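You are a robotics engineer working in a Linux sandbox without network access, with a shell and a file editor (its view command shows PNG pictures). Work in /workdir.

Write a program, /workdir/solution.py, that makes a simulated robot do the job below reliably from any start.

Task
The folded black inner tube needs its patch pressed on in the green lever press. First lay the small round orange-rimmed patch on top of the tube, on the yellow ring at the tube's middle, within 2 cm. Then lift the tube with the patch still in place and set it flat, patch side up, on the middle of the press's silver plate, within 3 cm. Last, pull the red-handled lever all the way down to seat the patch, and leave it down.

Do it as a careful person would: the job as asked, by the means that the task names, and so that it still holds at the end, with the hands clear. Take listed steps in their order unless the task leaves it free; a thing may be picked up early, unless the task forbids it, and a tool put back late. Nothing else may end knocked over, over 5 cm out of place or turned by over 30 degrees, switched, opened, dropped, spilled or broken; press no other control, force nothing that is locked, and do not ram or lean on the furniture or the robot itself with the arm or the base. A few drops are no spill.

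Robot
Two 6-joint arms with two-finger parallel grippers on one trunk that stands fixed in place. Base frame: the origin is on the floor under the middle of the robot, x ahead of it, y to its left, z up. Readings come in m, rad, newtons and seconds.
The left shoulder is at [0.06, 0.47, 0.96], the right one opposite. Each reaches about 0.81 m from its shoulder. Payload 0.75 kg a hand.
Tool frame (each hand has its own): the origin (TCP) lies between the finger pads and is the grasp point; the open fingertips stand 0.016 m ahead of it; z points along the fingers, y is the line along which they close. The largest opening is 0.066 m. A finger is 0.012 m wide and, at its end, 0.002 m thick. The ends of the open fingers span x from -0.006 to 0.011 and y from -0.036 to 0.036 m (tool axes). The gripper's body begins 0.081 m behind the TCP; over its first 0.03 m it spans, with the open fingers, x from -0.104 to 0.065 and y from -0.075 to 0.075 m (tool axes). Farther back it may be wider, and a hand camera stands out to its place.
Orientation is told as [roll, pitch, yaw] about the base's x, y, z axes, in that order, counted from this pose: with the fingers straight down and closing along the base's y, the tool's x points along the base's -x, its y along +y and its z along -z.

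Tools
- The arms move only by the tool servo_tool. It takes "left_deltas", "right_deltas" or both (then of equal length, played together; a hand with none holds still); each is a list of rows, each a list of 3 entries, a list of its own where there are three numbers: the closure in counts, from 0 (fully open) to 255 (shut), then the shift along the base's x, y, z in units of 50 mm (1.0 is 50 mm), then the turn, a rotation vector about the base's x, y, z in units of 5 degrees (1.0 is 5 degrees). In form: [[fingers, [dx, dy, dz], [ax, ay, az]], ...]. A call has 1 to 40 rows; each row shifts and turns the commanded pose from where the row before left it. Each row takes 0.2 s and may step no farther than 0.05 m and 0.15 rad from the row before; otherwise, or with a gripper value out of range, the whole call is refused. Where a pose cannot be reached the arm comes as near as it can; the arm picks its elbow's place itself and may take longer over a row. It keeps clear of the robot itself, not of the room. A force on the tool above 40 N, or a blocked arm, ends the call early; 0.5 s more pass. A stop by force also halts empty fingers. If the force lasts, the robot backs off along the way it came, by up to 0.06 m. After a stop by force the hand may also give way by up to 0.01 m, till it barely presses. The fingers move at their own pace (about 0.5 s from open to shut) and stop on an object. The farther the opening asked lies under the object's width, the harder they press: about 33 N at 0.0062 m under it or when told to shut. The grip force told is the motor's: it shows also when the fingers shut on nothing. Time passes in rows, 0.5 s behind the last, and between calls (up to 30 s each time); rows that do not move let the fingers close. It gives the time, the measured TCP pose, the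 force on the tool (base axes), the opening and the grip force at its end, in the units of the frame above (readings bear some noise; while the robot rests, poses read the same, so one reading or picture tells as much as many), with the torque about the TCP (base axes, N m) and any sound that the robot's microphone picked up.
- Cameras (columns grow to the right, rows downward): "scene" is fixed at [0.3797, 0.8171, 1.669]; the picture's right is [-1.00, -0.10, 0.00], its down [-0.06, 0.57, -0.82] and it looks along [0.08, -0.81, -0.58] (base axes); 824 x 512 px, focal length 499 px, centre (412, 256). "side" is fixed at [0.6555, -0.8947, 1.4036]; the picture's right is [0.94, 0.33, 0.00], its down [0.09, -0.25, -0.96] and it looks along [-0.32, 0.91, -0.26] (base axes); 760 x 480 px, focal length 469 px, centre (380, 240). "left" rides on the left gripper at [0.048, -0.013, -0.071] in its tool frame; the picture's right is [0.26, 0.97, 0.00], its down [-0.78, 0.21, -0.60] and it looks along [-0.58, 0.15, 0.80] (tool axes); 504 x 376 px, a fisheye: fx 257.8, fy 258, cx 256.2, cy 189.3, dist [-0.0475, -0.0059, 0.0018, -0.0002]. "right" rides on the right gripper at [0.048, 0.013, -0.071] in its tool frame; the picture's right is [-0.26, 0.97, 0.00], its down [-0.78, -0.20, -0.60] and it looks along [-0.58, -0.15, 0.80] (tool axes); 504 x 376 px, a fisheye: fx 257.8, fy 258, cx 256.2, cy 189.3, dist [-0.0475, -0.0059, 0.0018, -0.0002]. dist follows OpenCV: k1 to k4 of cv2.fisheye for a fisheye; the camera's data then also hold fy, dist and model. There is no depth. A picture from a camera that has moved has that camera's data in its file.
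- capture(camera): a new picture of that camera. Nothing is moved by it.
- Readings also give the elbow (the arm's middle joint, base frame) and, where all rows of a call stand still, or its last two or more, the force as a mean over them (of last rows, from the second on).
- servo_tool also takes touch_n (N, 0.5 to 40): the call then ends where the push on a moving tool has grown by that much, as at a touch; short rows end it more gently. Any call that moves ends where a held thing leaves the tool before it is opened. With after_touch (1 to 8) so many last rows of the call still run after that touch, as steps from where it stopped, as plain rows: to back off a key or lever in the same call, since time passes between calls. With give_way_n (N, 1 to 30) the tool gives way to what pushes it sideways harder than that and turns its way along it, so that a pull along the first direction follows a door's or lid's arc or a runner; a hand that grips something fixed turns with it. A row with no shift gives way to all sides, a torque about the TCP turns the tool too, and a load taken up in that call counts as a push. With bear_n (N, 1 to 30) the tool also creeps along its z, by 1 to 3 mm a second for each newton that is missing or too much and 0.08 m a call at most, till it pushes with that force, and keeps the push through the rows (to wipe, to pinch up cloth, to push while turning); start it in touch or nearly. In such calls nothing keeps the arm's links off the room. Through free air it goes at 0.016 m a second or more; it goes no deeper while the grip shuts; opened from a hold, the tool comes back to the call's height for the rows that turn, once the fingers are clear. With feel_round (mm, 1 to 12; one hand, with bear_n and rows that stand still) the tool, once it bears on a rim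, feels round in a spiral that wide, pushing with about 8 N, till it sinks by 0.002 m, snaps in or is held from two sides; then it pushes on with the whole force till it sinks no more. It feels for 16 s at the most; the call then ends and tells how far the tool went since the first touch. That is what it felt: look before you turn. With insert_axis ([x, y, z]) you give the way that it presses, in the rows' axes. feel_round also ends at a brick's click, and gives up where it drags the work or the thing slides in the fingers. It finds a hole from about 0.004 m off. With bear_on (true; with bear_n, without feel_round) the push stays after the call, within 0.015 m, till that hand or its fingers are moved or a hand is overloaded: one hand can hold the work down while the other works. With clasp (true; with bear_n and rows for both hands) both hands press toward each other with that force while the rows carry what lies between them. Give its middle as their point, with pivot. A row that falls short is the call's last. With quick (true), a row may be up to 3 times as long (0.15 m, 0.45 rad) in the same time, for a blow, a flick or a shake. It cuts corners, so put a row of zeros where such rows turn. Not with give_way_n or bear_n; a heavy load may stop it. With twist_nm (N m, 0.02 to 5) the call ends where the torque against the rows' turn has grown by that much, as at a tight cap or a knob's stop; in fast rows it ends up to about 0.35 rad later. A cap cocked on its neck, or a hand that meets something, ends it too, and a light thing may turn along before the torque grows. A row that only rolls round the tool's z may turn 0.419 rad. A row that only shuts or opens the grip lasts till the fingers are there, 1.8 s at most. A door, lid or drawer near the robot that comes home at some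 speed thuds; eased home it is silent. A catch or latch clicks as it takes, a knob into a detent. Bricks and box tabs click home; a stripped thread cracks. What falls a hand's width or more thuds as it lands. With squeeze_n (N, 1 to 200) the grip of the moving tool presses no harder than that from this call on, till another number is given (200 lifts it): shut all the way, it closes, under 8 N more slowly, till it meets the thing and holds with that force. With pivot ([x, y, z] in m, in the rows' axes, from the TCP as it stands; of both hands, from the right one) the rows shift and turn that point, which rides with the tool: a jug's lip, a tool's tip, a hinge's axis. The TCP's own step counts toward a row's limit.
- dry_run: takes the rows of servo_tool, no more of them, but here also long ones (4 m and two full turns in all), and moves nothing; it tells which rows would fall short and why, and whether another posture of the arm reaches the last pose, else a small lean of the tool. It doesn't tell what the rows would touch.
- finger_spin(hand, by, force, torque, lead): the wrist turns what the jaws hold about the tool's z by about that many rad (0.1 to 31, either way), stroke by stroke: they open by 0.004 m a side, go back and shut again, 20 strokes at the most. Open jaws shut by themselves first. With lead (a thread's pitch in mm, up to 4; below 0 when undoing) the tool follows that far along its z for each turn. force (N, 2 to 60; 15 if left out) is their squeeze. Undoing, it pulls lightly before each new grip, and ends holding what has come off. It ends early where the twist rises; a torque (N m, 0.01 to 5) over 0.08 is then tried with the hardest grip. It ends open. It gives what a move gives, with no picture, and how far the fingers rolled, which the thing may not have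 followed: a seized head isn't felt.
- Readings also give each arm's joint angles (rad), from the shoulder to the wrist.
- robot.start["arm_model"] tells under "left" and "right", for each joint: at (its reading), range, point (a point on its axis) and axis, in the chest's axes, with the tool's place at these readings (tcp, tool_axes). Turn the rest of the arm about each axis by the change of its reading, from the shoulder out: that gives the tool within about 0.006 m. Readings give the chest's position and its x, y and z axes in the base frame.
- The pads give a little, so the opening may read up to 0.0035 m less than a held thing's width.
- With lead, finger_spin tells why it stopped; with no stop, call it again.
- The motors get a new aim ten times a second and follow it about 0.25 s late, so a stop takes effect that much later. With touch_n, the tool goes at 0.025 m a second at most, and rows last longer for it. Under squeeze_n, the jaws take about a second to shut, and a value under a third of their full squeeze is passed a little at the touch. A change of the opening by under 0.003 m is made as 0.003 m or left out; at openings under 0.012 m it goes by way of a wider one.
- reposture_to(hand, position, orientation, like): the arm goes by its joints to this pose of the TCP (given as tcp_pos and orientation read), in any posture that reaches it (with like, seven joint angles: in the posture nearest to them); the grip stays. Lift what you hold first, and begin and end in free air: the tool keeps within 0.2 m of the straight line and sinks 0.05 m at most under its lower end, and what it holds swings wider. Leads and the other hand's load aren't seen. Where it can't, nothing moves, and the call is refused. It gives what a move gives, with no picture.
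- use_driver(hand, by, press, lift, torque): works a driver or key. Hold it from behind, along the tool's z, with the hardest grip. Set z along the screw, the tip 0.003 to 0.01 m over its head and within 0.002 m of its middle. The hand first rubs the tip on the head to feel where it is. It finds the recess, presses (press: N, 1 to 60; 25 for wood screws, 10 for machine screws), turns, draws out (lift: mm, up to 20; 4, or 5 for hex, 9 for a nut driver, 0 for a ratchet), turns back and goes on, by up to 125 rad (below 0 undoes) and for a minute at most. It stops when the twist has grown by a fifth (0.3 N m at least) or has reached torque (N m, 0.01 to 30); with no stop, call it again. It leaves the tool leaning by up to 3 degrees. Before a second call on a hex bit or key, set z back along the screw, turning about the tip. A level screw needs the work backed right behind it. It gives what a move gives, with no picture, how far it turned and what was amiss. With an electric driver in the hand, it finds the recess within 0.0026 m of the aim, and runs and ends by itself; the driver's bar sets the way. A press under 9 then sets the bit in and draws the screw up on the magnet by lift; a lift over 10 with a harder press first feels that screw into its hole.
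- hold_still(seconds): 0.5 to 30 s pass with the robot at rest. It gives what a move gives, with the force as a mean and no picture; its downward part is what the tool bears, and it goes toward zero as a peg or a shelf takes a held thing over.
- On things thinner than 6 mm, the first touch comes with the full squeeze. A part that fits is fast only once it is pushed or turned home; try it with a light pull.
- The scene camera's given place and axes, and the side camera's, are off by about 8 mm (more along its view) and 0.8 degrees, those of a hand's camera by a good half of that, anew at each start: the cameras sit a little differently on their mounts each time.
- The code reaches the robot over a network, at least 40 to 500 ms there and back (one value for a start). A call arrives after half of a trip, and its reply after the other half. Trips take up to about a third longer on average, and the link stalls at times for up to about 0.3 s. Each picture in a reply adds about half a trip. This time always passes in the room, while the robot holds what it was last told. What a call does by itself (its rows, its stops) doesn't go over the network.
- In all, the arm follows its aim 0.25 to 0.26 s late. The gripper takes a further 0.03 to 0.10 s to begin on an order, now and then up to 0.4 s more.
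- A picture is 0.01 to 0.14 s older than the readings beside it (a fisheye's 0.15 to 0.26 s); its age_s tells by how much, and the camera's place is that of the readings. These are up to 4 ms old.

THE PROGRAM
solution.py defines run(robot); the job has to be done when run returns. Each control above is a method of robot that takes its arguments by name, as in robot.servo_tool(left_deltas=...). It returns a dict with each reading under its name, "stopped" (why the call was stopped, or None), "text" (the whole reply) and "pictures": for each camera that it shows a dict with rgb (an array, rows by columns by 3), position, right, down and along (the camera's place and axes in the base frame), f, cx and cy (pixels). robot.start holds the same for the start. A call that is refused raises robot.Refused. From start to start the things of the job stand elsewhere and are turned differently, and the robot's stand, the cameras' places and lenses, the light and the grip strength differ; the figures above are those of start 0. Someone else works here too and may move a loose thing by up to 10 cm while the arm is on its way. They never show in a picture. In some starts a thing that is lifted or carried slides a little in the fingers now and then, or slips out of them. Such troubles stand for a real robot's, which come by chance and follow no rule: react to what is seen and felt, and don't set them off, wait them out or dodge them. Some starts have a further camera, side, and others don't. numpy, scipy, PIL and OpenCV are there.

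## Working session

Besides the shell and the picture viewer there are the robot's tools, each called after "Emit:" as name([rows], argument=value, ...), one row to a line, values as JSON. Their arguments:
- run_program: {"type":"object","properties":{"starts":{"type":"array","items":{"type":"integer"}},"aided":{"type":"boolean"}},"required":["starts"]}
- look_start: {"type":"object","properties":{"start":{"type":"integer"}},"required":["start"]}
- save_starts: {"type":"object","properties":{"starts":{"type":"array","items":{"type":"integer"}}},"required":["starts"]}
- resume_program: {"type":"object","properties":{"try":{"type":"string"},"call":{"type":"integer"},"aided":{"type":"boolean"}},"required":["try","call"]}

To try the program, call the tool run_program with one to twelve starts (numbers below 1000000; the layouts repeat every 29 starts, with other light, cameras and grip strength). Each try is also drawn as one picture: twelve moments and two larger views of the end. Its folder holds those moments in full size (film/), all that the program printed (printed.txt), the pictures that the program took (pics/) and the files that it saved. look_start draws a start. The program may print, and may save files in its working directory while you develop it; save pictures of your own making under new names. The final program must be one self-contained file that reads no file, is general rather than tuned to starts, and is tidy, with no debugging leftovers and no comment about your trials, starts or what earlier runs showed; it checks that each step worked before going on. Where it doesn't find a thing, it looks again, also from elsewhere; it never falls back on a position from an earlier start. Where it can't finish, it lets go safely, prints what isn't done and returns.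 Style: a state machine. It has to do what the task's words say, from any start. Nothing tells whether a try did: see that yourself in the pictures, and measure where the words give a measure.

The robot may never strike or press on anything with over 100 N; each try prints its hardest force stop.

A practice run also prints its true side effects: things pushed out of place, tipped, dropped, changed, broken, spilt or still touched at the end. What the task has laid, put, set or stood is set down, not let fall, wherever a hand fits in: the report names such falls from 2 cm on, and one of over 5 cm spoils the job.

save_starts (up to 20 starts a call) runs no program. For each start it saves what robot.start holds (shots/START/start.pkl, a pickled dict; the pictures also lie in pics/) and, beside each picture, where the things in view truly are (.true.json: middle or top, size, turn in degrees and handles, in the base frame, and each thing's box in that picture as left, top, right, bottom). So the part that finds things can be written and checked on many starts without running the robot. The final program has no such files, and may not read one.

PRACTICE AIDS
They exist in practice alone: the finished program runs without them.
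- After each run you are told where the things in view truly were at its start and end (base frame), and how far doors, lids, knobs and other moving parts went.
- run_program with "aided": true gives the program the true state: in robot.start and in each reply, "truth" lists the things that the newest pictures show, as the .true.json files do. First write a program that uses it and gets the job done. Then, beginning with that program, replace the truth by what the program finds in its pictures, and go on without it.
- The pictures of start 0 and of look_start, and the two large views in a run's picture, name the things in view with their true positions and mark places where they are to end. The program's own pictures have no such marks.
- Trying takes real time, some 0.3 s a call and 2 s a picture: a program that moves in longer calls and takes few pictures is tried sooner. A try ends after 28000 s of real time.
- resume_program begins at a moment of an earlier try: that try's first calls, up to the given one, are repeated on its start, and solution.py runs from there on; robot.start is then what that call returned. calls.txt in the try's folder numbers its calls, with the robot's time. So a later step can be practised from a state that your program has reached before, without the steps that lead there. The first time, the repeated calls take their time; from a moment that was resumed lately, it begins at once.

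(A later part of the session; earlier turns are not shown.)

```bash
cd /workdir && cat src/30_things.py src/40_arm.py
```

```text
# ---------------------------------------------------------------- finding the things

def patch_model(eye):
    rim = with_wall(circle("rim", PATCH_RADIUS, PATCH_RIM_TOP, "orange", "high"), eye, 0.0006)
    return [rim, circle("core", PATCH_CORE, PATCH_TOP, "light", "low", 32)]


def tube_corners():
    quarters = [(TUBE_HALF - TUBE_CORNER) * signs + TUBE_CORNER * heading(np.radians(90 * i + angle))[:2]
                for i, signs in enumerate([(1, 1), (-1, 1), (-1, -1), (1, -1)]) for angle in (0, 30, 60, 90)]
    return np.array(quarters)


TUBE_OUTLINE = polygon("outline", tube_corners(), "ground", "low", 0.007, 0.4)


def tube_model(eye):
    return [with_wall(TUBE_OUTLINE, eye, TUBE_THICK), circle("ring", RING_RADIUS, RING_TOP, "pale yellow", "line"),
            *cylinder("valve", VALVE, VALVE_HEIGHT, VALVE_RADIUS, eye, "brass", 8)]


PLATE_CORNERS = PLATE_HALF * np.array([[1, 1, 0], [-1, 1, 0], [-1, -1, 0], [1, -1, 0]])
PLATE_OUTLINE = polygon("outline", PLATE_CORNERS[:, :2], "light", "any", 0.012)
PLATE_SIDES = [segment(name, a, b, unit(a + b), "green", "low", 20, 0.5)
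               for name, a, b in zip(("left", "front", "right", "back"), PLATE_CORNERS, np.roll(PLATE_CORNERS, -1, 0))]


def plate_model(eye):
    """The plate's top is the one thing on the press that is not green."""
    return [PLATE_OUTLINE, *PLATE_SIDES]


def lever_turn(angle):
    return turn([0.0, -angle, 0.0])


def handle_at(angle):
    """The handle's middle and its direction away from the hinge, in the press's frame."""
    arm = lever_turn(angle) @ (HANDLE_UP - HINGE)
    return HINGE + arm, unit(arm)


def lever_angle_of(spoke):
    """How far down the lever is when its handle lies this way from the hinge, in the press's axes."""
    top = HANDLE_UP - HINGE
    return np.arctan2(top[2], -top[0]) - np.arctan2(spoke[2], -spoke[0])


def handle_model(eye):
    """The red handle: origin in its middle, z away from the hinge. Glare takes the colour from its very sides."""
    edges = cylinder("sides", -HANDLE_HALF * UP, 2 * HANDLE_HALF, HANDLE_RADIUS - 0.001, eye, "red", 14)
    return edges[:2] + [replace(edge, name="ends") for edge in edges[2:]]


def finger_model(opening):
    """The outlines of both fingertips, in the tool's frame."""
    edges = []
    for side in (-1, 1):
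        y = side * opening / 2
        lower, upper = TIP + [0, y, 0], np.array([-0.0004, y, TIP[2]])
        edges += [segment("tips", lower, upper, UP, "light", "low", 10),
                  segment("backs", lower, [0.0115, y + side * 0.009, 0.002], [1, side, 0], "light", "low", 14, 0.5),
                  segment("fronts", upper, [-0.008, y + side * 0.0025, 0.002], [-1, -side, 0], "light", "low", 14, 0.3)]
    return lambda eye: edges


def finger_hulls(opening):
    """Corners that enclose each finger, in the tool's frame."""
    corners = np.array([[0.0097, 0, 0.016], [-0.0004, 0, 0.016], [0.0115, 0.009, 0.002], [-0.008, 0, 0.002],
                        [0.016, 0.030, -0.028], [0.018, 0.045, -0.04], [-0.026, 0, -0.03], [-0.04, 0, -0.06],
                        [-0.04, 0.04, -0.06], [0.016, 0.04, -0.06]])
    return [(corners + [0, opening / 2, 0]) * [1, side, 1] for side in (-1, 1)]


def fingertip_offset(view, tool, opening):
    """Where the fingers are seen, as a pose near `tool`; None if they do not stand out."""
    model = finger_model(opening)
    edges = model(None)
    points, outward = (np.vstack([getattr(edge, part) for edge in edges]) for part in ("points", "outward"))
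    steps = np.arange(-0.012, 0.0121, 0.0015)
    shifts = np.stack(np.meshgrid(steps, steps, steps[::2]), -1).reshape(-1, 1, 3)
    inside, outside = (view.sample(view.shades["light"], view.project(tool.at(points + shifts + d * unit(outward))))
                       for d in (-0.0012, 0.0012))
    start = tool.shifted(shifts[np.clip(outside - inside, -1, 0.8).mean(1).argmax(), 0])
    fit = fit_pose(view, start, model, [0.01] * 3 + [0.002] * 3, (6, 4, 3, 3))
    return fit.pose if min(fit.found["tips"], fit.found["backs"]) > 0.75 else None


def slack_for(view):
    """How far a level thing may seem to be off: a fixed camera is true, a hand's camera leans with the arm."""
    if view.fisheye:
        return [0.03, 0.03, 0.02, 0.06, 0.06, 0.3]
    return [0.03, 0.03, 0.0005, 0.005, 0.005, 0.3]


def reaches_for(view, pose, error):
    first = np.clip(error * view.pixels_per_metre(pose.pos), 3, 24)
    return [max(first * share, 2.5) for share in (1, 0.8, 0.5, 0.3, 0.15, 0.1)]


def find_patch(view, guess, reach):
    """The fit of the patch's underside near `guess`, or None."""
    best, best_score = None, 0.0
    for place in ring_places(view, "orange", guess, reach, PATCH_CORE, PATCH_RADIUS, 3):
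        start = guess.shifted(place)
        fit = fit_pose(view, start, patch_model, slack_for(view)[:5] + [1e-4], reaches_for(view, start, 0.006))
        score = fit.found["rim"] + fit.found["core"]
        if (min(fit.share("rim"), fit.share("core")) > 0.6 and score > max(best_score, 0.9)
                and abs(guess.local(fit.pose.pos)[2]) < 0.06):
            best, best_score = fit, score
    return best


def tube_yaw(view, middle):
    """The way from a ring at `middle` to the valve, judged by the dark outline and the brass stem."""
    outline = TUBE_OUTLINE
    yaws = np.linspace(0, np.pi, 36, endpoint=False)
    contrast = []
    for yaw in yaws:
        pose = middle.shifted([0, 0, 0], yaw)
        inner, outer = (view.project(pose.at(outline.points + d * outline.outward)) for d in (-0.012, 0.014))
        step = view.sample(view.shades["light"], outer) - view.sample(view.shades["light"], inner)
        contrast.append(np.mean(np.clip(step, -0.5, 0.8) * view.sees(inner) * view.sees(outer)))
    return yaws[np.argmax(contrast)]


def find_tube(view, guess, reach):
    """The fit of the tube's top near `guess`, with x toward the valve, or None."""
    starts = [(guess, 0.004), (guess, 0.012)]
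    for shade, count in (("yellow", 3), ("pale yellow", 1)):
        for place in ring_places(view, shade, guess, reach, RING_RADIUS - 0.004, RING_RADIUS + 0.004, count):
            yaw = tube_yaw(view, guess.shifted(place))
            starts += [(guess.shifted(place, yaw + way), 0.012) for way in (0.0, np.pi)]
    best, best_score = None, 0.0
    for start, error in starts:
        fit = fit_pose(view, start, tube_model, slack_for(view), reaches_for(view, start, error))
        score = fit.found["outline"] + fit.found["ring"] + 0.3 * fit.found["valve"]
        score += 0.05 * np.cos(fit.pose.yaw - guess.yaw)
        agrees = np.median([fit.share(name) for name in fit.found]) > 0.45
        needed = ("outline",) if min(fit.share("outline"), fit.share("valve")) > 0.6 else ("outline", "ring")
        clashes = any(fit.found[name] < 0.3 * fit.shown[name] - 0.03 for name in needed)
        if agrees and not clashes and score > max(best_score, 0.55) and abs(guess.local(fit.pose.pos)[2]) < 0.06:
            best, best_score = fit, score
    return best


class TubeWatch:
    """The look of the tube's middle as the fingers closed on the valve. It moves in the hand's view if the tube slides."""
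    REACH, CELL = 0.065, 0.0005

    def __init__(self, view, tool, tube):
        window = view.facing(tube.pos)
        self.hold, self.window = tool.inverse() @ tube, tool.inverse() @ window
        self.response = window.rot[:, :2].T @ np.c_[np.cross(UP, tube.pos - tube.at(VALVE)), -VALVE[0] * UP]
        places, warmth, _ = view.plan("brass", window, self.REACH, self.CELL)
        self.look = warmth[np.ix_(np.abs(places[:, 0, 0]) < 0.032, np.abs(places[0, :, 1]) < 0.008)]

    def level_hold(self, view, tool):
        """The tube's pose in the tool's frame, as it may have swung about the valve; None if it sags."""
        _, warmth, _ = view.plan("brass", tool @ self.window, self.REACH, self.CELL)
        match = cv2.matchTemplate(warmth, self.look, cv2.TM_CCOEFF_NORMED)
        best = np.unravel_index(match.argmax(), match.shape)
        swing, sag = np.linalg.pinv(self.response) @ (self.CELL * (best - (np.array(match.shape) - 1) / 2))
        if match[best] < 0.65 or abs(sag) > np.radians(5):
            return None
        return self.hold.shifted(VALVE, swing).shifted(-VALVE)


def find_plate(view, guess, reach, swing=0.08):
    """The fit of the plate's top within about `reach` and `swing` of `guess`, or None."""
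    spread = np.array([reach, reach, *slack_for(view)[2:5], swing]) / 2
    start = island_pose(view, guess, "green", PLATE_OUTLINE, spread)
    fit = fit_pose(view, start, plate_model, spread, reaches_for(view, start, 0.004), guess)
    left, front, right, back = (fit.found[side.name] for side in PLATE_SIDES)
    shown = sum(fit.shown[side.name] for side in PLATE_SIDES)
    if min(left + right, front + back) > 0.3 and left + front + right + back > 0.6 * shown:
        return fit
    return None


def handle_pose(press, angle):
    middle, direction = handle_at(angle)
    return press @ Pose(middle, np.c_[np.cross([0, 1, 0], direction), [0, 1, 0], direction])


def find_handle(view, guess, reach):
    """The pose of the red handle near `guess`, or None."""
    facing = view.facing(guess.pos)
    for place in blob_places(view, "red", facing, reach, 3):
        starts = [Pose(facing.at(place), guess.rot).shifted(along * UP) for along in (0.0, -0.02, 0.02)]
        fits = [fit_pose(view, start, handle_model, [0.02] * 3 + [0.06] * 3, reaches_for(view, start, 0.02))
                for start in starts]
        best = max(fits, key=lambda fit: fit.found["sides"] + fit.found["ends"])
        if best.found["sides"] + best.found["ends"] > 1.0 and best.found["sides"] > 0.3:
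            return best.pose
    return None


def lever_angle_in(view, press):
    """How far down the lever is, by the lowest place along its arc where the handle shows. None if it does not."""
    fits = (find_handle(view, handle_pose(press, angle), 0.04) for angle in np.linspace(LEVER_TRAVEL, 0, 5))
    return next((lever_angle_of(press.local(fit.pos) - HINGE) for fit in fits if fit is not None), None)


def find_press(view):
    """The press's frame, sought before the robot: a raised red handle with the plate beneath it. None if not seen."""
    area = Pose.level([0.55, 0.1, BENCH_Z + PLATE_RISE])
    beneath_red = blob_places(view, "red", area.plus(HANDLE_UP[2] * UP), 0.45, 5)
    guesses = [(area.shifted(place - [HANDLE_UP[0], 0, 0]), 0.04) for place in beneath_red] + [(area, 0.3)]
    for guess, reach in guesses:
        plate = find_plate(view, guess, reach, 0.6)
        if plate is not None and len(blob_places(view, "red", view.facing(plate.pose.at(HANDLE_UP)), 0.05, 1)):
            return plate.pose
    return None


def find_tub(view, guess, reach):
    """The foot of the blue-lidded tub near `guess`, or None."""
    band = guess.plus((TUB_HEIGHT - 0.012) * UP)
    return next((Fit(guess.shifted(place), np.eye(6)) for place in blob_places(view, "blue", band, reach, 1)), None)


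# ---------------------------------------------------------------- the arms

FINGERS_DOWN = np.diag([-1.0, 1.0, -1.0])
JOINT_SLACK = np.array([0.005, 0.039, 0, 0.016, 0, 0, 0])    # rad that a command turns back before its joint follows

# An arm's offsets from its readings: seven joints, its stand's x and y, and a shift and a turn of the hand.
OFFSET_SPREAD = np.r_[np.full(7, 0.04), 0.02, 0.02, np.full(3, 0.003), np.full(3, 0.01)]
OFFSET_DRIFT = np.r_[np.full(7, 0.01), 0.0, 0.0, np.full(3, 0.008), np.full(3, 0.02)]     # over a metre's travel
SIGHT_FLOOR = np.r_[np.full(3, 0.0005), np.full(3, 0.003)]
MOST_MISFIT = 25.0           # of a sighting, in squared standard deviations


class Stopped(Exception):
    """The robot ended a move early."""


def grip_rotation(azimuth, tilt):
    """Fingers that close level, pointing toward `azimuth` and `tilt` away from straight down."""
    return turn(azimuth * UP) @ turn([0.0, -tilt, 0.0]) @ FINGERS_DOWN


def tool_at(tip, rot):
    return Pose(tip - rot @ TIP, rot)


def between(path, stride, swing):
    """Poses along straight lines through a path, at most `stride` and `swing` apart, without the first."""
    poses = []
    for a, b in zip(path, path[1:]):
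        length, angle = np.linalg.norm(a.step_to(b).reshape(2, 3), axis=1)
        count = int(np.ceil(max(length / stride, angle / swing, 1)))
        poses += [a.toward(b, i / count) for i in range(1, count + 1)]
    return poses


class Arm:
    """One arm with its hand camera. `pose` is the tool's pose as read, put right by the arm's offsets, which a
    Kalman filter learns from what the camera sees. All moves are steps from that pose, since the soft joints
    never quite reach their command."""

    def __init__(self, robot, side):
        self.robot, self.side = robot, side
        self.grip, self.slack, self.mount = 0, JOINT_SLACK / 2, None
        self.offsets, self.doubt = np.zeros(len(OFFSET_SPREAD)), np.diag(OFFSET_SPREAD ** 2)
        self.model = {key: np.array(robot.start["arm_model"][side][key]) for key in ("at", "range", "point", "axis", "tcp")}
        shoulder, elbow, wrist = self.model["point"][[1, 3, 5]]
        self.stand = shoulder + robot.start["chest position"]
        self.span = np.linalg.norm(elbow - shoulder) + np.linalg.norm(wrist - elbow)
        self.hand_length = np.linalg.norm(self.model["tcp"] - wrist)
        self.read(robot.start)
        self.home = self.pose
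        self.home_posture = {"position": robot.start[side + "_tcp_pos"], "orientation": robot.start[side + "_orientation"],
                             "like": robot.start[side + "_joint angles"]}
        if side in robot.start["pictures"]:
            self.calibrate(robot.start["pictures"][side])

    def read(self, reply):
        rot = Rotation.from_euler("xyz", reply[self.side + "_orientation"]).as_matrix() @ FINGERS_DOWN
        self.reading = Pose(np.array(reply[self.side + "_tcp_pos"]), rot)
        self.joints = np.array(reply[self.side + "_joint angles"])
        self.opening = reply[self.side + "_gripper_width"]
        self.force = np.array(reply[self.side + "_force"])
        self.stopped = reply["stopped"]
        self.correct()

    def correct(self):
        self.pose = self.reading.moved(self.effects(self.joints) @ self.offsets)
        self.shoulder = self.stand + [*self.offsets[7:9], 0.0]

    def effects(self, joints):
        """How each offset shifts and turns the tool at these joint angles, a column for each."""
        link, axes = Pose.level([0, 0, 0]), []
        for point, axis, angle in zip(self.model["point"], self.model["axis"], joints - self.model["at"]):
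            point, axis = link.at(point), link.rot @ axis
            axes.append((point, axis))
            link = link.swung(point, turn(angle * axis))
        tcp = link.at(self.model["tcp"])
        jacobian = np.array([np.r_[np.cross(axis, tcp - point), axis] for point, axis in axes]).T
        return np.c_[jacobian, np.eye(6)[:, :2], np.kron(np.eye(2), link.rot)]

    def wrist(self, pose):
        return pose.pos - self.hand_length * pose.normal

    def stretch(self, pose):
        """The share of its full span that the arm needs for a tool pose."""
        return np.linalg.norm(self.wrist(pose) - self.shoulder) / self.span

    def elbow(self, pose):
        reach = self.wrist(pose) - self.shoulder
        angle = np.arcsin(unit(reach)[2]) + np.arccos(min(self.stretch(pose), 1.0))
        return self.shoulder + self.span / 2 * (np.cos(angle) * heading(bearing(reach)) + np.sin(angle) * UP)

    def joints_along(self, poses):
        """The joint angles at each of some tool poses that lead on from the present one in short steps."""
        joints, free = self.joints, np.ptp(self.model["range"], axis=1) > 0.1
        for a, b in zip([self.pose, *poses], poses):
            jacobian = self.effects(joints)[:, :7] * free
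            joints = joints + jacobian.T @ np.linalg.solve(jacobian @ jacobian.T + 0.0003 * np.eye(6), a.step_to(b))
            yield joints

    def play(self, poses, **options):
        """Command one tool pose a row and then rest for a row; False if the robot stopped it."""
        aims = [pose.moved(-self.effects(joints) @ self.offsets) for pose, joints in zip(poses, self.joints_along(poses))]
        aims = [self.reading, *between([self.reading, *aims], 0.048, 0.14)]
        steps = np.array([a.step_to(b) for a, b in zip(aims, aims[1:] + aims[-1:])])
        self.doubt += np.diag(OFFSET_DRIFT ** 2) * np.linalg.norm(steps * np.repeat([1.0, 0.2], 3), axis=1).sum()
        rows = [[self.grip, (step[:3] / 0.05).tolist(), (np.degrees(step[3:]) / 5).tolist()] for step in steps]
        for first in range(0, len(rows), 40):
            self.read(self.robot.servo_tool(**{self.side + "_deltas": rows[first:first + 40]}, **options))
            if self.stopped:
                self.slack = JOINT_SLACK / 2
                return False
        return True

    def follow(self, path, speed):
        """Pass through tool poses at `speed` (m/s), taking up a joint's slack wherever it reverses."""
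        poses = between([self.pose, *path], 0.2 * speed, min(1.5 * speed, 0.1))
        aims, slack, start, mark = [], self.slack, self.joints, self.joints
        for pose, joints in zip(poses, self.joints_along(poses)):
            turning = np.abs(joints - mark) > 0.006
            slack, mark = np.where(turning, JOINT_SLACK * (joints > mark), slack), np.where(turning, joints, mark)
            aims.append(pose.moved(self.effects(joints)[:, :7] @ (slack - self.slack)))
        if not self.play(aims):
            raise Stopped(self.stopped)
        if self.wound_up() and np.linalg.norm(path[-1].pos - self.pose.pos) > 0.03:
            raise Stopped("the wrist is at its end")
        stuck = np.abs(self.joints - start) < 0.005
        self.slack = np.clip(slack + stuck * (joints - self.joints), 0, JOINT_SLACK)

    def go(self, *path, speed=0.11, within=None):
        """Follow a path; with `within`, make up what the soft joints leave to the last pose."""
        self.follow(path, speed)
        for _ in range(2):
            if within is not None and np.linalg.norm(path[-1].pos - self.pose.pos) > within:
                self.follow(path[-1:], speed)

    def wound_up(self):
        return abs(self.joints[4]) > self.model["range"][4, 1] - 0.1

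    def unwind(self):
        """Go home by the joints, which frees a wrist that has rolled to its end."""
        self.read(self.robot.reposture_to(hand=self.side, **self.home_posture))
        self.doubt += np.diag(OFFSET_DRIFT ** 2)
        self.slack = JOINT_SLACK / 2

    def set_opening(self, opening, **options):
        self.grip = int(round(255 * (1 - opening / FULL_OPENING)))
        self.play([], **options)

    def calibrate(self, picture):
        """Set the camera's true place on the hand from where it sees the fingertips."""
        view = View(picture)
        seen = fingertip_offset(view, self.reading, self.opening)
        if seen is not None:
            self.mount = view.camera.inverse() @ self.reading @ seen.inverse() @ view.camera

    def look(self):
        picture = self.robot.capture(camera=self.side)["pictures"][self.side]
        if self.mount is None and self.opening > 0.045:
            self.calibrate(picture)
        view = View(picture, self.mount)
        view.camera = self.pose @ self.reading.inverse() @ view.camera
        for hull in finger_hulls(self.opening):
            view.hide(self.pose.at(hull), 4 if self.mount else 20)
        return view

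    def align(self, view, fit, true, known):
        """Learn from a fit in this hand's view, given the `known` ones among the six values of the thing's `true`
        pose. Puts the view right and returns the thing's pose in it, or None if no likely offsets explain it."""
        effects = self.effects(self.joints)
        effects[:3] += np.cross(effects[3:].T, fit.pose.pos - self.pose.pos).T
        effects, miss = effects[known], fit.pose.step_to(true)[known]
        noise = (fit.doubt + np.diag(SIGHT_FLOOR ** 2))[np.ix_(known, known)]
        trust = np.linalg.inv(effects @ self.doubt @ effects.T + noise)
        if miss @ trust @ miss > MOST_MISFIT:
            return None
        gain, before = self.doubt @ effects.T @ trust, self.pose
        self.offsets += gain @ miss
        self.doubt -= gain @ effects @ self.doubt
        self.correct()
        correction = self.pose @ before.inverse()
        view.camera = correction @ view.camera
        return correction @ fit.pose
```

```bash
cd /workdir && cat src/45_clear.py src/50_world.py src/60_plan.py
```

```text
# ---------------------------------------------------------------- clearance: everything as balls (x, y, z, radius)

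def balls_along(a, b, radius):
    a, b = np.asarray(a, float), np.asarray(b, float)
    count = int(np.ceil(np.linalg.norm(b - a) / radius)) + 1
    return np.c_[np.linspace(a, b, count), np.full(count, radius)]


def balls_round(middle, radius, thickness, count):
    ring = [middle + (radius - thickness) * heading(angle) for angle in np.linspace(0, 2 * np.pi, count, endpoint=False)]
    return np.c_[ring, np.full(count, thickness)]


def placed(pose, balls):
    return np.c_[pose.at(balls[:, :3]), balls[:, 3]]


def gap(some, others):
    """The least distance between two sets of balls."""
    if len(some) == 0 or len(others) == 0:
        return 1.0
    return float(np.min(cdist(some[:, :3], others[:, :3]) - some[:, 3:] - others[:, 3]))


def press_balls(press, angle=0.0, handle=True):
    """The press with its lever `angle` down from the top, and the lamp pole on the bench."""
    lowered = np.vstack([balls_along([0, 0, 0], [-0.2, 0, 0], 0.02), balls_along([-0.21, 0, 0], [-0.21, 0, -0.09], 0.013),
                         balls_round(np.array([-0.21, 0, -0.103]), 0.056, 0.011, 20),
                         balls_round(np.array([-0.21, 0, -0.103]), 0.035, 0.012, 8)])
    parts = [placed(Pose(HINGE, lever_turn(angle - LEVER_TRAVEL)), lowered)]
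    middle, direction = handle_at(angle)
    if handle:
        parts.append(balls_along(HINGE, middle + (HANDLE_HALF - 0.01) * direction, 0.017))
    parts += [balls_along([0.21, y, 0.0], [0.21, y, 0.08], 0.04) for y in (-0.015, 0.015)]
    parts.append(balls_along([0.24, -0.32, 0.0], [0.24, -0.32, 0.5], 0.02))
    return placed(press, np.vstack(parts))


def tub_balls(tub):
    return placed(tub, np.vstack([balls_round(z * UP, TUB_RADIUS + 0.002, 0.016, 10) for z in (0.012, 0.033, 0.055, 0.077)]))


def plate_balls(press):
    corners = PLATE_CORNERS * (1 - 0.01 / PLATE_HALF) - 0.01 * UP
    return placed(press, np.vstack([balls_along(a, b, 0.01) for a, b in zip(corners, np.roll(corners, -1, 0))]))


def finger_balls(opening):
    """Both fingers, in the tool's frame."""
    one = np.array([[0.006, 0.002, 0.012, 0.004], [0.004, 0.004, 0.004, 0.007], [0.001, 0.008, -0.008, 0.011],
                    [-0.001, 0.013, -0.022, 0.015], [-0.003, 0.02, -0.04, 0.021], [-0.003, 0.015, -0.062, 0.021]])
    one[:, 1] += opening / 2
    return np.vstack([one, one * [1, -1, 1, 1]])


TUBE_RIM = np.c_[TUBE_OUTLINE.points - 0.005 * (TUBE_OUTLINE.outward + UP), np.full(len(TUBE_OUTLINE.points), 0.005)]
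VALVE_BALLS = balls_along(VALVE, VALVE + 0.022 * UP, 0.005)
HAND_BALLS = np.vstack([
    balls_along([0.005, -0.06, -0.092], [0.005, 0.06, -0.092], 0.024),         # the fingers' rail
    balls_along([0.0, 0.0, -0.11], [0.0, 0.0, -0.2], 0.038),                   # motors and wrist
    [[-0.085, 0.0, -0.113, 0.032], [-0.05, 0.0, -0.112, 0.026]],               # the housing on top
    balls_along([0.048, -0.013, -0.08], [0.048, 0.013, -0.08], 0.017)])        # the camera beneath


# ---------------------------------------------------------------- what is known of the bench

@dataclass(eq=False)
class Thing:
    name: str
    find: Callable
    rise: float                  # of its origin over what it stands on
    pose: Pose = None            # None while it is not found
    seen_by: Arm = None          # the hand that last saw it there


@dataclass(eq=False)
class Load(Thing):
    """A thing that is carried, and how it is held."""
    rim: np.ndarray = None       # balls along its edge, in its own frame
    grip: np.ndarray = None      # where the fingertips go, in its own frame
    ahead: float = 0.0           # and how far past that place they go
    leeway: tuple = ()           # how far they may be off on closing: ahead or behind, aside, above
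    bear: float = 0.0            # how far the command goes below the place, so that both fingertips touch down
    tilts: tuple = ()            # of the hand, the best one first
    opening: float = 0.0
    widths: tuple = ()           # openings that mean a sound hold
    squeeze: float = 200.0
    relay_cost: float = 0.0      # of setting it down on the way, in the planner's terms
    tolerance: float = 0.0       # how far off its goal it may be seen to lie
    failed: tuple = ()           # the hand's rotations in grasps that came to nothing

    def grasp(self, pose, rot):
        """The tool pose that holds it as it lies at `pose`."""
        return tool_at(pose.at(self.grip) + self.ahead * heading(bearing(rot[:, 2])), rot)


class World:
    """Places are told in the frame in which the press was first found, to which each hand aligns itself."""

    def __init__(self):
        self.press = Thing("press", find_plate, PLATE_RISE)
        self.tub = Thing("tub", find_tub, 0.0)
        self.patch = Load("patch", find_patch, 0.0, rim=balls_round(0.003 * UP, PATCH_RADIUS, 0.003, 16),
                          grip=np.zeros(3), leeway=(0.005, 0.005, 0.0), bear=0.004,
                          tilts=np.radians([22, 15, 30, 38, 44, 50, 55]), opening=0.058, widths=(0.039, 0.047),
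                          squeeze=8.0, relay_cost=0.35, tolerance=0.013)
        self.tube = Load("tube", find_tube, TUBE_THICK, rim=TUBE_RIM,
                         grip=VALVE + 0.004 * UP, ahead=-0.003, leeway=(0.0025, 0.005, 0.004),
                         tilts=np.radians([50, 55]), opening=0.03, widths=(0.0045, 0.009),
                         relay_cost=0.8, tolerance=0.018)
        self.lever = 0.0

    def on_bench(self, point, margin=0.0):
        x, y, _ = self.press.pose.local(point)
        return BENCH_X[0] + margin < x < BENCH_X[1] - margin and BENCH_Y[0] + margin < y < BENCH_Y[1] - margin

    def on_plate(self, point):
        return np.all(np.abs(self.press.pose.local(point)[:2]) < PLATE_HALF)

    def on_tube(self, point):
        return self.tube.pose is not None and np.all(np.abs(self.tube.pose.local(point)[:2]) < TUBE_HALF)

    def height(self, thing, point):
        """The height of a thing's origin when it lies at a place."""
        if thing is self.patch and self.on_tube(point):
            return self.tube.pose.pos[2]
        return BENCH_Z + PLATE_RISE * (isinstance(thing, Load) and self.on_plate(point)) + thing.rise

    def base(self, load):
        """The thing on whose middle a load belongs."""
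        return self.tube if load is self.patch else self.press

    def goal(self, load):
        return self.base(load).pose.pos + load.rise * UP

    def in_place(self, load):
        """Whether a hand has seen a load at its goal. The patch may have shifted a little on its way to the press."""
        shift = 0.004 * (load is self.patch and self.on_plate(self.tube.pose.pos))
        return load.seen_by is not None and flat(load.pose.pos - self.goal(load)) < load.tolerance + shift

    def missing(self):
        return [thing for thing in (self.press, self.tube, self.patch) if thing.pose is None]

    def put(self, thing, pose, seen_by=None):
        """Note a thing's new pose, or None if it is lost. A patch on the tube goes along with it."""
        patch = self.patch
        if thing is self.tube and patch.pose is not None and self.on_tube(patch.pose.pos):
            patch.pose = pose and pose @ thing.pose.inverse() @ patch.pose
            patch.seen_by = patch.seen_by if seen_by else None
        thing.pose, thing.seen_by = pose, seen_by

    def sight(self, thing, view, arm=None):
        """Seek a thing in a view, near its last place or else all over the bench; True if it is there.
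        A hand that sees the fixed press, or anything that lies level, learns its own pose by it."""
        if thing.pose is not None:
            fit = thing.find(view, thing.pose, 0.06 if thing is self.press else 0.14)
        else:
            middle = self.press.pose.at([np.mean(BENCH_X), np.mean(BENCH_Y), thing.rise - PLATE_RISE])
            fit = thing.find(view, Pose.level(middle, self.press.pose.yaw), 0.33)
        if fit is None or not self.on_bench(fit.pose.pos, -0.04):
            return False
        if thing is self.press:
            if arm.align(view, fit, thing.pose, known=[0, 1, 2, 3, 4, 5]) is None:
                arm.doubt *= 2
                return False
            thing.seen_by = arm
            return True
        seen, height = fit.pose, self.height(thing, fit.pose.pos)
        if arm is not None:
            seen = arm.align(view, fit, Pose.level([*seen.pos[:2], height], seen.yaw), known=[2, 3, 4])
        lies_askew = seen is None
        self.put(thing, fit.pose if lies_askew else Pose.level(view.onto(seen.pos, height), seen.yaw), arm)
        return True

    def observe(self, view, arm):
        """Note all that a hand's view shows."""
        for thing in (self.press, self.tube, self.patch):
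            self.sight(thing, view, arm)
        if self.tub.pose is None:
            self.sight(self.tub, view, arm)

    def obstacles(self, load=None, wary=1.0, handle=True):
        """What a hand with this load keeps clear of, as pairs of balls and the margin to them."""
        tall = [press_balls(self.press.pose, self.lever, handle)]
        low = [plate_balls(self.press.pose)]
        if self.tub.pose is not None:
            tall.append(tub_balls(self.tub.pose))
        if self.tube.pose is not None and load is not self.tube:
            low.append(placed(self.tube.pose, np.vstack([TUBE_RIM, VALVE_BALLS])))
        if self.patch.pose is not None and load is self.tube and not self.on_tube(self.patch.pose.pos):
            low.append(placed(self.patch.pose, self.patch.rim))
        return [(np.vstack(tall), 0.04 * wary), (np.vstack(low), 0.015 * wary)]


# ---------------------------------------------------------------- planning: costs are 0 when easy and 1 at a limit

SWERVES = np.radians(np.arange(-75, 76, 15))         # of the fingers from the arm's own direction
HOVER = 0.05                                         # stand-off from a grasp
CARRY_GAP = 0.017                                    # between a carried thing and what it passes over
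WORST_COST = 4.0


def ramp(value, easy, limit):
    return max(0.0, (value - easy) / (limit - easy)) ** 3


def crowding(balls, obstacles):
    """The cost of passing so close to the obstacles; what lies lower than all of the balls does not count."""
    floor = np.min(balls[:, 2] - balls[:, 3]) + 0.004
    return sum(ramp(gap(balls, group[group[:, 2] + group[:, 3] > floor]), margin, 0.0) for group, margin in obstacles)


def hand_body(opening):
    return np.vstack([HAND_BALLS, finger_balls(opening)])


def wrist_freedom(forearm, tool):
    """How far the hand is from pointing along the forearm or straight above it, where the wrist rolls to its end."""
    aside = unit(np.cross(UP, forearm))
    return np.hypot(tool.normal @ aside, min(tool.normal @ np.cross(unit(forearm), aside), 0.0))


def strain(arm, tool, body, obstacles):
    """The cost of a tool pose: reach, the wrist's posture, and clearance of the forearm and of `body`."""
    stretch = arm.stretch(tool)
    if stretch > 1.0:
        return ramp(stretch, 0.9, 0.995)
    elbow, wrist = arm.elbow(tool), arm.wrist(tool)
    balls = np.vstack([placed(tool, body), balls_along(elbow, wrist, 0.035)])
    return (ramp(stretch, 0.9, 0.995) + ramp(stretch, 0.45, 0.25) + ramp(wrist_freedom(wrist - elbow, tool), 0.4, 0.08)
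            + crowding(balls, obstacles))


def way_out(tool):
    """The direction, back and up, in which a hand leaves a grasp."""
    return unit(UP - 2 * tool.normal)


def stand_off(tool, distance):
    return tool.plus(distance * way_out(tool))


def route(world, arm, start, end, body, obstacles, hold=None, bound=np.inf):
    """The cheapest way between two tool poses, if it costs less than `bound`: its cost and its path.
    With a load in `hold` it stays low and over the bench."""
    best = [end]
    rises = (0.0, 0.06, 0.12) if hold is None else (0.0,)
    for back, rise, shares in product((0.0, 0.03, 0.06, 0.1, 0.16), rises, ((0.5,), (0.15, 0.85), (0.3,), (0.75,))):
        detour = rise * UP - back * world.press.pose.rot[:, 0]
        path = [start.toward(end, share).plus(detour) for share in shares] + [end]
        cost = 0.5 * np.linalg.norm(detour)
        for pose in between([start, *path], 0.025, 0.15):
            cost += 0.25 * strain(arm, pose, body, obstacles)
            cost += 0.3 * (hold is not None and not world.on_bench((pose @ hold).pos, 0.015))
            if cost >= bound:
                break
        else:
            bound, best = cost, path
    return bound, best


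def vantages(world, arm, place):
    """Tool poses from which a hand's camera sees a place, best first."""
    body, obstacles = hand_body(FULL_OPENING), world.obstacles(wary=2.0)
    options = []
    for swerve in np.radians([0, -25, 25, 50]):
        azimuth = bearing(place - arm.shoulder) + swerve
        tools = {back: tool_at(place + 0.11 * UP - back * heading(azimuth), grip_rotation(azimuth, np.radians(30)))
                 for back in (0.08, 0.12, 0.16, 0.2, 0.25, 0.32, 0.4)}
        options.append(min(((strain(arm, tool, body, obstacles) + back + 0.05 * abs(swerve), tool)
                            for back, tool in tools.items()), key=lambda option: option[0]))
    return [tool for cost, tool in sorted(options, key=lambda option: option[0]) if cost < 1.2]


def standing_cost(arm, tool, body, obstacles):
    """The cost of coming in to a tool pose, and of leaving it."""
    cost = strain(arm, tool, body, obstacles)
    return cost if cost > 1 else max(cost, strain(arm, stand_off(tool, HOVER), body, obstacles))


def laden_body(load, hold):
    return np.vstack([hand_body(load.opening), placed(hold, load.rim)])


@dataclass
class Carry:
    cost: float
    arm: Arm = None
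    rot: np.ndarray = None       # of the hand as it takes the load
    end: Pose = None             # of the load
    path: list = None            # of the load, as far as over the end
    relay: bool = False          # whether it ends on the bench, to be taken on from there


def carry_height(world, load):
    return max(world.goal(load)[2], world.height(load, load.pose.pos)) + CARRY_GAP


def plan_placing(world, arm, load, tool, hold, place, bound=np.inf):
    """The best way to a place for a load that a hand, lifted to `tool`, has in `hold`."""
    body, obstacles = laden_body(load, hold), world.obstacles(load)
    ends = []
    for swerve in SWERVES:
        swing = wrap(bearing(place - arm.shoulder) + swerve - bearing(tool.normal))
        end = Pose.level(place, (tool @ hold).yaw + swing)
        cost = standing_cost(arm, end @ hold.inverse(), body, obstacles)
        if cost < 1:
            ends.append((cost + 0.04 * swerve ** 2 + 0.02 * swing ** 2, end))
    best = Carry(bound)
    for cost, end in sorted(ends, key=lambda option: option[0]):
        if cost < best.cost:
            over = end.plus((carry_height(world, load) - place[2]) * UP) @ hold.inverse()
            way, path = route(world, arm, tool, over, body, obstacles, hold, best.cost - cost)
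            if way < best.cost - cost:
                best = Carry(cost + way, arm, tool.rot, end, [pose @ hold for pose in path])
    return best


def plan_leg(world, arm, load, source, place, bound):
    """The best way, cheaper than `bound`, for one arm to take a load from a pose to a place."""
    body, obstacles = hand_body(load.opening), world.obstacles(load)
    picks = []
    for tilt, swerve in product(load.tilts, SWERVES):
        azimuth = bearing(source.at(load.grip) - arm.shoulder) + swerve
        tool = load.grasp(source, grip_rotation(azimuth, tilt))
        cost = standing_cost(arm, tool, body, obstacles)
        if cost < 1:
            cost += 0.04 * swerve ** 2 + 0.5 * (tilt - load.tilts[0]) ** 2 + ramp(tilt, np.radians(40), np.radians(60))
            overhang = abs((source.pos - source.at(load.grip)) @ heading(azimuth))     # makes the load sag
            repeats = sum(np.linalg.norm(rotvec(tool.rot @ rot.T)) < 0.2 for rot in load.failed)
            picks.append((cost + ramp(overhang, 0.0, 0.08) + 0.1 * repeats, tool))
    best, lift = Carry(bound), (carry_height(world, load) - source.pos[2]) * UP
    for cost, tool in sorted(picks, key=lambda pick: pick[0]):
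        if cost < best.cost:
            leg = plan_placing(world, arm, load, tool.plus(lift), tool.inverse() @ source, place, best.cost - cost)
            if leg.arm:
                best = replace(leg, cost=cost + leg.cost)
    return best


def relay_places(world, arms, load, count):
    """Free places on the bench that lie within easy reach of all these arms."""
    obstacles = world.obstacles(load, wary=2.0)
    options = []
    for x, y in product(np.arange(*BENCH_X, 0.015), np.arange(*BENCH_Y, 0.015)):
        pose = Pose.level(world.press.pose.at([x, y, load.rise - PLATE_RISE]), load.pose.yaw)
        distance = flat(pose.pos - load.pose.pos)
        if world.on_bench(pose.pos, 0.035) and distance > 0.03 and world.height(load, pose.pos) < pose.pos[2] + 0.005:
            reach = sum(ramp(flat(pose.at(load.grip) - arm.shoulder), 0.6, 0.76) for arm in arms)
            options.append((reach + crowding(placed(pose, load.rim), obstacles) + distance, pose.pos))
    return [place for _, place in sorted(options, key=lambda option: option[0])[:count]]


def plan_carry(world, arms, load):
    """The next carry on a load's way to its goal: straight there, or to where another grasp can take it on."""
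    def direct(source, bound):
        legs = [plan_leg(world, arm, load, source, world.goal(load), bound) for arm in arms]
        return min(legs, key=lambda leg: leg.cost)

    best = direct(load.pose, WORST_COST)
    if best.cost > 2 * load.relay_cost:
        for place, arm in product(relay_places(world, arms, load, 5), arms):
            first = plan_leg(world, arm, load, load.pose, place, best.cost - load.relay_cost)
            if first.arm:
                second = direct(first.end, best.cost - load.relay_cost - first.cost)
                if second.arm:
                    best = replace(first, cost=first.cost + load.relay_cost + second.cost, relay=True)
    return best if best.arm else None


def plan_removal(world, arms):
    """The carry that takes the tube out of the press, where no hand fits to lay the patch on it."""
    tube, best = world.tube, Carry(WORST_COST)
    for place, arm in product(relay_places(world, arms, tube, 5), arms):
        leg = plan_leg(world, arm, tube, tube.pose, place, best.cost)
        if leg.arm:
            best = replace(leg, relay=True)
    return best if best.arm else None
```

```bash
cd /workdir && cat src/70_job.py
```

```text
# ---------------------------------------------------------------- the job

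LEVER_TILT = np.radians(100)     # fingers a little upward: the arm stays bent, and the pull runs along them
HANDLE_DEPTH = 0.017             # of the handle's middle behind the grasp point
LEVER_DOWN = np.radians(34.5)    # beyond this it has snapped home; the tube stops it short of its full travel
MOST_VISITS = 30                 # to any one state


class Failed(Exception):
    """The job cannot go on."""


class Job:
    """A state machine: each state is a method that returns the next state, or None at the end."""

    def __init__(self, robot):
        self.robot, self.world = robot, World()
        self.arms = [Arm(robot, side) for side in ("left", "right")]
        self.cameras = [name for name in ("scene", "side") if name in robot.start["pictures"]]
        self.arm = None              # the arm that is away from home
        self.load = None             # the thing being worked on
        self.plan = None             # how it is to be carried
        self.hold = None             # its pose in the tool's frame while it is held
        self.watch = None            # on the tube while it is held
        self.hinge = None            # of the lever, as the hand on its handle reckons it
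        self.visits = Counter()      # to each state

    def run(self):
        state = self.survey
        try:
            while state is not None:
                self.visits[state] += 1
                if self.visits[state] > MOST_VISITS:
                    raise Failed(f"too many attempts at '{state.__name__}'")
                try:
                    state = state()
                except Stopped:
                    state = self.recover
        except (Failed, self.robot.Refused) as reason:
            self.give_up(reason)

    # ------------------------------------------------------------ finding out

    def survey(self):
        """Seek what is not found yet with the fixed cameras."""
        world = self.world
        for view in self.fixed_views():
            if world.press.pose is None:
                world.press.pose = find_press(view)
            for thing in (world.tube, world.patch, world.tub):
                if world.press.pose is not None and thing.pose is None:
                    world.sight(thing, view)
            if not world.missing():
                return self.decide
        return self.search_press if world.press.pose is None else self.search_bench

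    def search_press(self):
        """Seek the press with the hands' cameras, from close to their homes."""
        for arm, swerve in product(self.arms, np.radians([-20, -45, 0, 20, 45])):
            self.use(arm)
            arm.go(Pose(arm.home.pos + [-0.06, 0, 0.05], grip_rotation(swerve, np.radians(50))))
            seen = find_press(arm.look())
            if seen is not None:
                self.world.press.pose = Pose.level([*seen.pos[:2], BENCH_Z + PLATE_RISE], seen.yaw)
                return self.survey
        raise Failed("the press is not to be seen")

    def search_bench(self):
        """Look the bench over with the hands' cameras."""
        world = self.world
        for x, y in [(-0.03, -0.22), (-0.03, -0.35), (0.0, -0.05), (0.1, -0.25), (0.0, 0.1)]:
            place = world.press.pose.at([x, y, -PLATE_RISE])
            for arm in self.nearest_arms(place):
                for vantage in vantages(world, arm, place)[:1]:
                    self.look_from(arm, vantage)
                    if not world.missing():
                        return self.decide
        raise Failed(" and ".join(thing.name for thing in world.missing()) + " not to be seen")

    def decide(self):
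        """Choose the first step that is not done yet."""
        world = self.world
        self.load = next((load for load in (world.patch, world.tube) if not world.in_place(load)), None)
        if self.load is None:
            return self.grip_lever
        self.plan = plan_carry(world, self.arms, self.load)
        if self.plan is None and self.load.seen_by and self.load is world.patch and world.on_plate(world.tube.pose.pos):
            self.load, self.plan = world.tube, plan_removal(world, self.arms)
        if self.plan is None and self.load.seen_by:
            return self.look_again
        self.use(self.plan.arm if self.plan else self.nearest_arms(self.load.pose.pos)[0])
        return self.pick if self.load.seen_by is self.arm else self.inspect

    def look_again(self):
        """Doubt a sighting for which there is no plan, and seek the load afresh."""
        if self.visits[self.look_again] > 2:
            raise Failed(f"no arm can bring the {self.load.name} to its place")
        self.use(None)
        self.world.put(self.load, None)
        return self.survey

    def inspect(self):
        """Have the working hand look at the press, at the load and at the other loose thing."""
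        world = self.world
        if world.missing():
            return self.survey
        self.look_at(world.press)
        self.load.seen_by = None
        for thing in (self.load, world.tube, world.patch):
            if not self.look_at(thing):
                world.put(thing, None)
                return self.survey
        return self.decide

    # ------------------------------------------------------------ carrying the patch and the tube

    def pick(self):
        """Steer the fingers onto the load, with a new look at every step."""
        world, arm, load = self.world, self.arm, self.load
        planned, borne = load.pose.pos, 0.0
        self.travel(stand_off(load.grasp(load.pose, self.plan.rot), HOVER), load)
        arm.set_opening(load.opening)
        for _ in range(12):
            if not world.sight(load, arm.look(), arm):
                break
            if flat(load.pose.pos - planned) > 0.03:
                return self.withdraw
            grasp = load.grasp(load.pose, self.plan.rot)
            miss = arm.pose.at(TIP) - grasp.at(TIP)
            ahead, aside, above = miss @ turn(bearing(grasp.normal) * UP)
            aligned = abs(ahead) < load.leeway[0] and abs(aside) < load.leeway[1]
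            if aligned and above + abs(arm.pose.rot[2, 1]) * arm.opening / 2 < load.leeway[2] + borne / 4:
                return self.lift
            off_line = flat(miss - above * way_out(grasp) / way_out(grasp)[2])
            if above < 0.014 and (aligned or not borne and off_line < 0.006):
                arm.go(grasp.plus(-load.bear * UP), speed=0.04)
                borne += load.bear
            else:
                distance = 0.025 if above > 0.028 or off_line > 0.012 else 0.01
                arm.go(stand_off(grasp, distance).plus(borne * UP), speed=0.05)
                borne = 0.0
        return self.abandon_grasp

    def lift(self):
        """Close the fingers and raise the load. The tube has to come up level."""
        arm, load = self.arm, self.load
        arm.set_opening(max(load.widths[0] - 0.007, 0.0), squeeze_n=load.squeeze)
        if not self.holding():
            return self.abandon_grasp
        self.hold = arm.pose.inverse() @ load.pose
        self.watch = TubeWatch(arm.look(), arm.pose, load.pose) if load is self.world.tube else None
        arm.go(self.carrying_pose(), speed=0.04, within=0.005)
        if not self.holding() or (not self.look_while_holding() and len(load.failed) < 3):
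            return self.abandon_grasp
        return self.carry

    def abandon_grasp(self):
        """Have the planner prefer another grasp."""
        self.load.failed += (self.plan.rot,)
        return self.put_down

    def put_down(self):
        """Leave what is held on whatever is beneath it."""
        self.lower()
        return self.withdraw

    def carry(self):
        """Bring the held load over its goal, or over a place from which another grasp takes it on."""
        world, arm, load = self.world, self.arm, self.load
        start = self.carrying_pose()
        leg = plan_placing(world, arm, load, start, self.hold, self.destination(), WORST_COST)
        if leg.arm is None:
            places = relay_places(world, self.arms, load, 20) + relay_places(world, [arm], load, 5)
            legs = (plan_placing(world, arm, load, start, self.hold, place, WORST_COST) for place in places)
            leg = next((replace(leg, relay=True) for leg in legs if leg.arm), None)
            if leg is None:
                raise Failed(f"there is no place within reach for the {load.name}")
            load.failed += (self.plan.rot,)
        self.plan = replace(leg, relay=leg.relay or self.plan.relay)
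        poses = between([start @ self.hold, *leg.path], 0.015, 0.1)
        for stage in np.array_split(poses, np.ceil(len(poses) / 5)):
            arm.go(*(pose @ self.hold.inverse() for pose in stage), speed=0.06)
            if not self.holding():
                return self.withdraw
            self.look_while_holding()
            if flat(self.destination() - leg.end.pos) > 0.03:
                return self.carry
        return self.set_down

    def set_down(self):
        """Lower the load, steering by what it is to lie on, until it rests there."""
        world, arm, load = self.world, self.arm, self.load
        descents = 0
        for allowed in load.tolerance * np.array([0.3, 0.4, 0.5, 0.6, 0.7, 0.8]):
            if load is world.patch and not self.plan.relay and world.tube.seen_by is None:
                self.check_tube()
            place = Pose(self.destination(), self.plan.end.rot)
            miss = (arm.pose @ self.hold).pos - place.pos
            if flat(miss) > 0.03:
                return self.carry
            over = flat(miss) < allowed
            if over and (miss[2] < 0.003 or descents == 2):
                return self.withdraw
            descents = descents + 1 if over else 0
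            arm.go(place.plus((-0.003 if over else 0.009) * UP) @ self.hold.inverse(), speed=0.03)
            if not self.holding():
                break
            self.look_while_holding()
        return self.put_down

    def withdraw(self):
        """Open the hand and draw it clear."""
        arm, load = self.arm, self.load
        if self.hold:
            pose = arm.pose @ self.hold
            self.world.put(load, Pose.level([*pose.pos[:2], self.world.height(load, pose.pos)], pose.yaw))
        self.hold, load.seen_by = None, None
        arm.set_opening(load.opening, squeeze_n=200)
        clear = HOVER - (arm.pose.at(TIP)[2] - load.pose.at(load.grip)[2])
        arm.go(stand_off(arm.pose, max(clear, 0.01)), speed=0.05, within=0.01)
        arm.set_opening(FULL_OPENING)
        return self.inspect

    def recover(self):
        """After a stop, back away from whatever was met. What is still held is put down, to be taken anew."""
        arm = self.arm
        if self.hold and not self.holding():
            return self.withdraw
        if self.hold:
            arm.go(arm.pose.plus([-0.01, 0.0, 0.0]), speed=0.04)
            return self.abandon_grasp
        arm.go(arm.pose.plus([-0.025, 0.0, 0.015]), speed=0.04)
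        arm.set_opening(FULL_OPENING, squeeze_n=200)
        if arm.wound_up():
            arm.unwind()
        return self.inspect if self.load else self.survey

    # ------------------------------------------------------------ the lever

    def grip_lever(self):
        """Steer the nearer hand onto the red handle and close it."""
        press = self.world.press.pose
        handle = handle_pose(press, self.world.lever).pos
        self.use(self.nearest_arms(handle)[0])
        arm, rot = self.arm, grip_rotation(press.yaw, LEVER_TILT)

        def facing_handle(distance):
            return Pose(handle + (HANDLE_DEPTH - distance) * rot[:, 2], rot)

        self.travel(facing_handle(0.14))
        for distance in (0.07, 0.0):
            for shift in ([0, 0, 0], [0.03, 0, -0.02], [0, 0.03, 0], [0, -0.06, 0]):
                if any(shift):
                    arm.go(arm.pose.shifted(shift))
                handle = self.sight_handle()
                if handle is not None:
                    break
            else:
                return self.check_lever
            arm.go(facing_handle(distance), speed=0.06, within=0.004)
        arm.set_opening(0.0, squeeze_n=200)
        return self.pull_lever if arm.opening > HANDLE_RADIUS else self.release_lever

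    def pull_lever(self):
        """Draw the handle along its arc, stroke by stroke, until it goes no farther."""
        world, arm = self.world, self.arm
        axis, stalls = -world.press.pose.rot[:, 1], 0
        while arm.opening > HANDLE_RADIUS and world.lever < LEVER_TRAVEL + np.radians(4):
            stroke = np.radians(5 if world.lever < LEVER_TRAVEL - np.radians(8) else 2.5)
            start, radial = arm.pose, unit(arm.pose.pos - self.hinge)
            give = np.clip(0.0003 * (arm.force @ radial), -0.005, 0.005) * radial
            end = Pose(start.swung(self.hinge, turn(stroke * axis)).pos + give, start.rot)
            arm.play(between([start, end], 0.007, 0.1))
            gain = np.arcsin(np.cross(radial, unit(arm.pose.pos - self.hinge)) @ axis)
            world.lever += gain
            stalls = stalls + 1 if gain < np.radians(0.8) else 0
            if stalls >= (2 if world.lever > LEVER_TRAVEL - np.radians(3) else 4):
                break
        world.lever = np.clip(world.lever, 0.0, LEVER_TRAVEL)
        return self.release_lever

    def release_lever(self):
        """Let go of the handle and draw back."""
        self.arm.set_opening(FULL_OPENING)
        self.arm.go(self.arm.pose.shifted([0, 0, -0.11]), speed=0.06)
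        return self.check_lever

    def check_lever(self):
        """See where the lever stays: with the hand that let go of it, or else with the fixed cameras."""
        world = self.world
        if self.sight_handle() is None:
            self.use(None)
            angles = (lever_angle_in(view, world.press.pose) for view in self.fixed_views())
            world.lever = np.clip(next((a for a in angles if a is not None), world.lever), 0.0, LEVER_TRAVEL)
        return self.grip_lever if world.lever < LEVER_DOWN else self.finish

    def finish(self):
        """Take the hand home."""
        self.use(None)
        print("Done: the patch is on the tube, the tube is on the plate and the lever is down.")

    def give_up(self, reason):
        """Set down what is held, take the hand away and tell what is left undone."""
        world, arm = self.world, self.arm
        try:
            if arm is not None:
                self.lower()
                arm.set_opening(FULL_OPENING)
                arm.go(arm.pose.shifted([0, 0, -HOVER]), speed=0.05)
                self.hold = None
                self.use(None)
        except (Stopped, self.robot.Refused):
            print("The hand could not be taken home.")
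        known = not world.missing()
        steps = {"the patch is not on the ring": known and world.in_place(world.patch),
                 "the tube is not on the plate": known and world.in_place(world.tube),
                 "the lever is not down": world.lever > LEVER_DOWN}
        print(f"Not finished ({reason}): " + ", ".join(step for step, done in steps.items() if not done) + ".")

    # ------------------------------------------------------------ helpers

    def fixed_views(self):
        return (View(self.robot.capture(camera=name)["pictures"][name]) for name in self.cameras)

    def nearest_arms(self, place):
        return sorted(self.arms, key=lambda arm: flat(place - arm.shoulder))

    def use(self, arm):
        """Make this the working arm; the other one goes home first."""
        if self.arm not in (None, arm):
            self.travel(self.arm.home)
        self.arm = arm

    def travel(self, end, load=None):
        """Move the working hand to a pose, round whatever stands in the way."""
        arm, world = self.arm, self.world
        path = [end]
        if world.press.pose is not None:
            _, path = route(world, arm, arm.pose, end, hand_body(arm.opening), world.obstacles(load, wary=1.8))
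        arm.go(*path)

    def look_from(self, arm, vantage):
        self.use(arm)
        self.travel(vantage)
        self.world.observe(arm.look(), arm)

    def look_at(self, thing):
        """See a thing with the working hand, from other sides if need be, unless it has already; True if it has."""
        for vantage in vantages(self.world, self.arm, thing.pose.pos):
            if thing.seen_by is not self.arm:
                self.look_from(self.arm, vantage)
        return thing.seen_by is self.arm

    def sight_handle(self):
        """The handle's middle as the working hand sees it, or None.
        At the top it tells where the hinge is, and once it has been pulled, how far down the lever is."""
        world, press = self.world, self.world.press.pose
        seen = find_handle(self.arm.look(), handle_pose(press, world.lever), 0.08)
        if seen is None:
            return None
        if self.hinge is None or world.lever == 0:
            self.hinge = seen.pos + press.rot @ (HINGE - handle_at(world.lever)[0])
        else:
            world.lever = np.clip(lever_angle_of((seen.pos - self.hinge) @ press.rot), 0.0, LEVER_TRAVEL)
        return seen.pos

    def holding(self):
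        return self.load.widths[0] < self.arm.opening < self.load.widths[1]

    def carrying_pose(self):
        """The tool pose that holds the load level over its present place, at the height for carrying."""
        held = self.arm.pose @ self.hold
        return Pose.level([*held.pos[:2], carry_height(self.world, self.load)], held.yaw) @ self.hold.inverse()

    def destination(self):
        return self.plan.end.pos if self.plan.relay else self.world.goal(self.load)

    def lower(self):
        """Lower what is held until it is down, or the robot stops it there."""
        arm = self.arm
        if self.hold and self.holding():
            held = (arm.pose @ self.hold).pos
            with suppress(Stopped):
                arm.go(arm.pose.plus((self.world.height(self.load, held) - held[2]) * UP), speed=0.03, within=0.005)

    def check_tube(self):
        """Ask the fixed cameras whether the tube has been moved. If not, the hand's last sight of it is the truer."""
        world, last = self.world, self.world.tube.pose
        if any(world.sight(world.tube, view) for view in self.fixed_views()):
            if flat(world.tube.pose.pos - last.pos) < 0.04:
                world.put(world.tube, last)

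    def look_while_holding(self):
        """See where the tube is: before a hand that brings the patch, or in the hand. False if it sags there."""
        world, arm = self.world, self.arm
        view = arm.look()
        if self.load is world.patch:
            view.hide((arm.pose @ self.hold).at(world.patch.rim[:, :3]), 12)
            world.tube.seen_by = None
            world.sight(world.tube, view, arm)
            return True
        hold = self.watch.level_hold(view, arm.pose)
        if hold is not None and np.linalg.norm(hold.pos - self.hold.pos) > 0.004:
            self.hold = hold
        return hold is not None


def run(robot):
    Job(robot).run()
```

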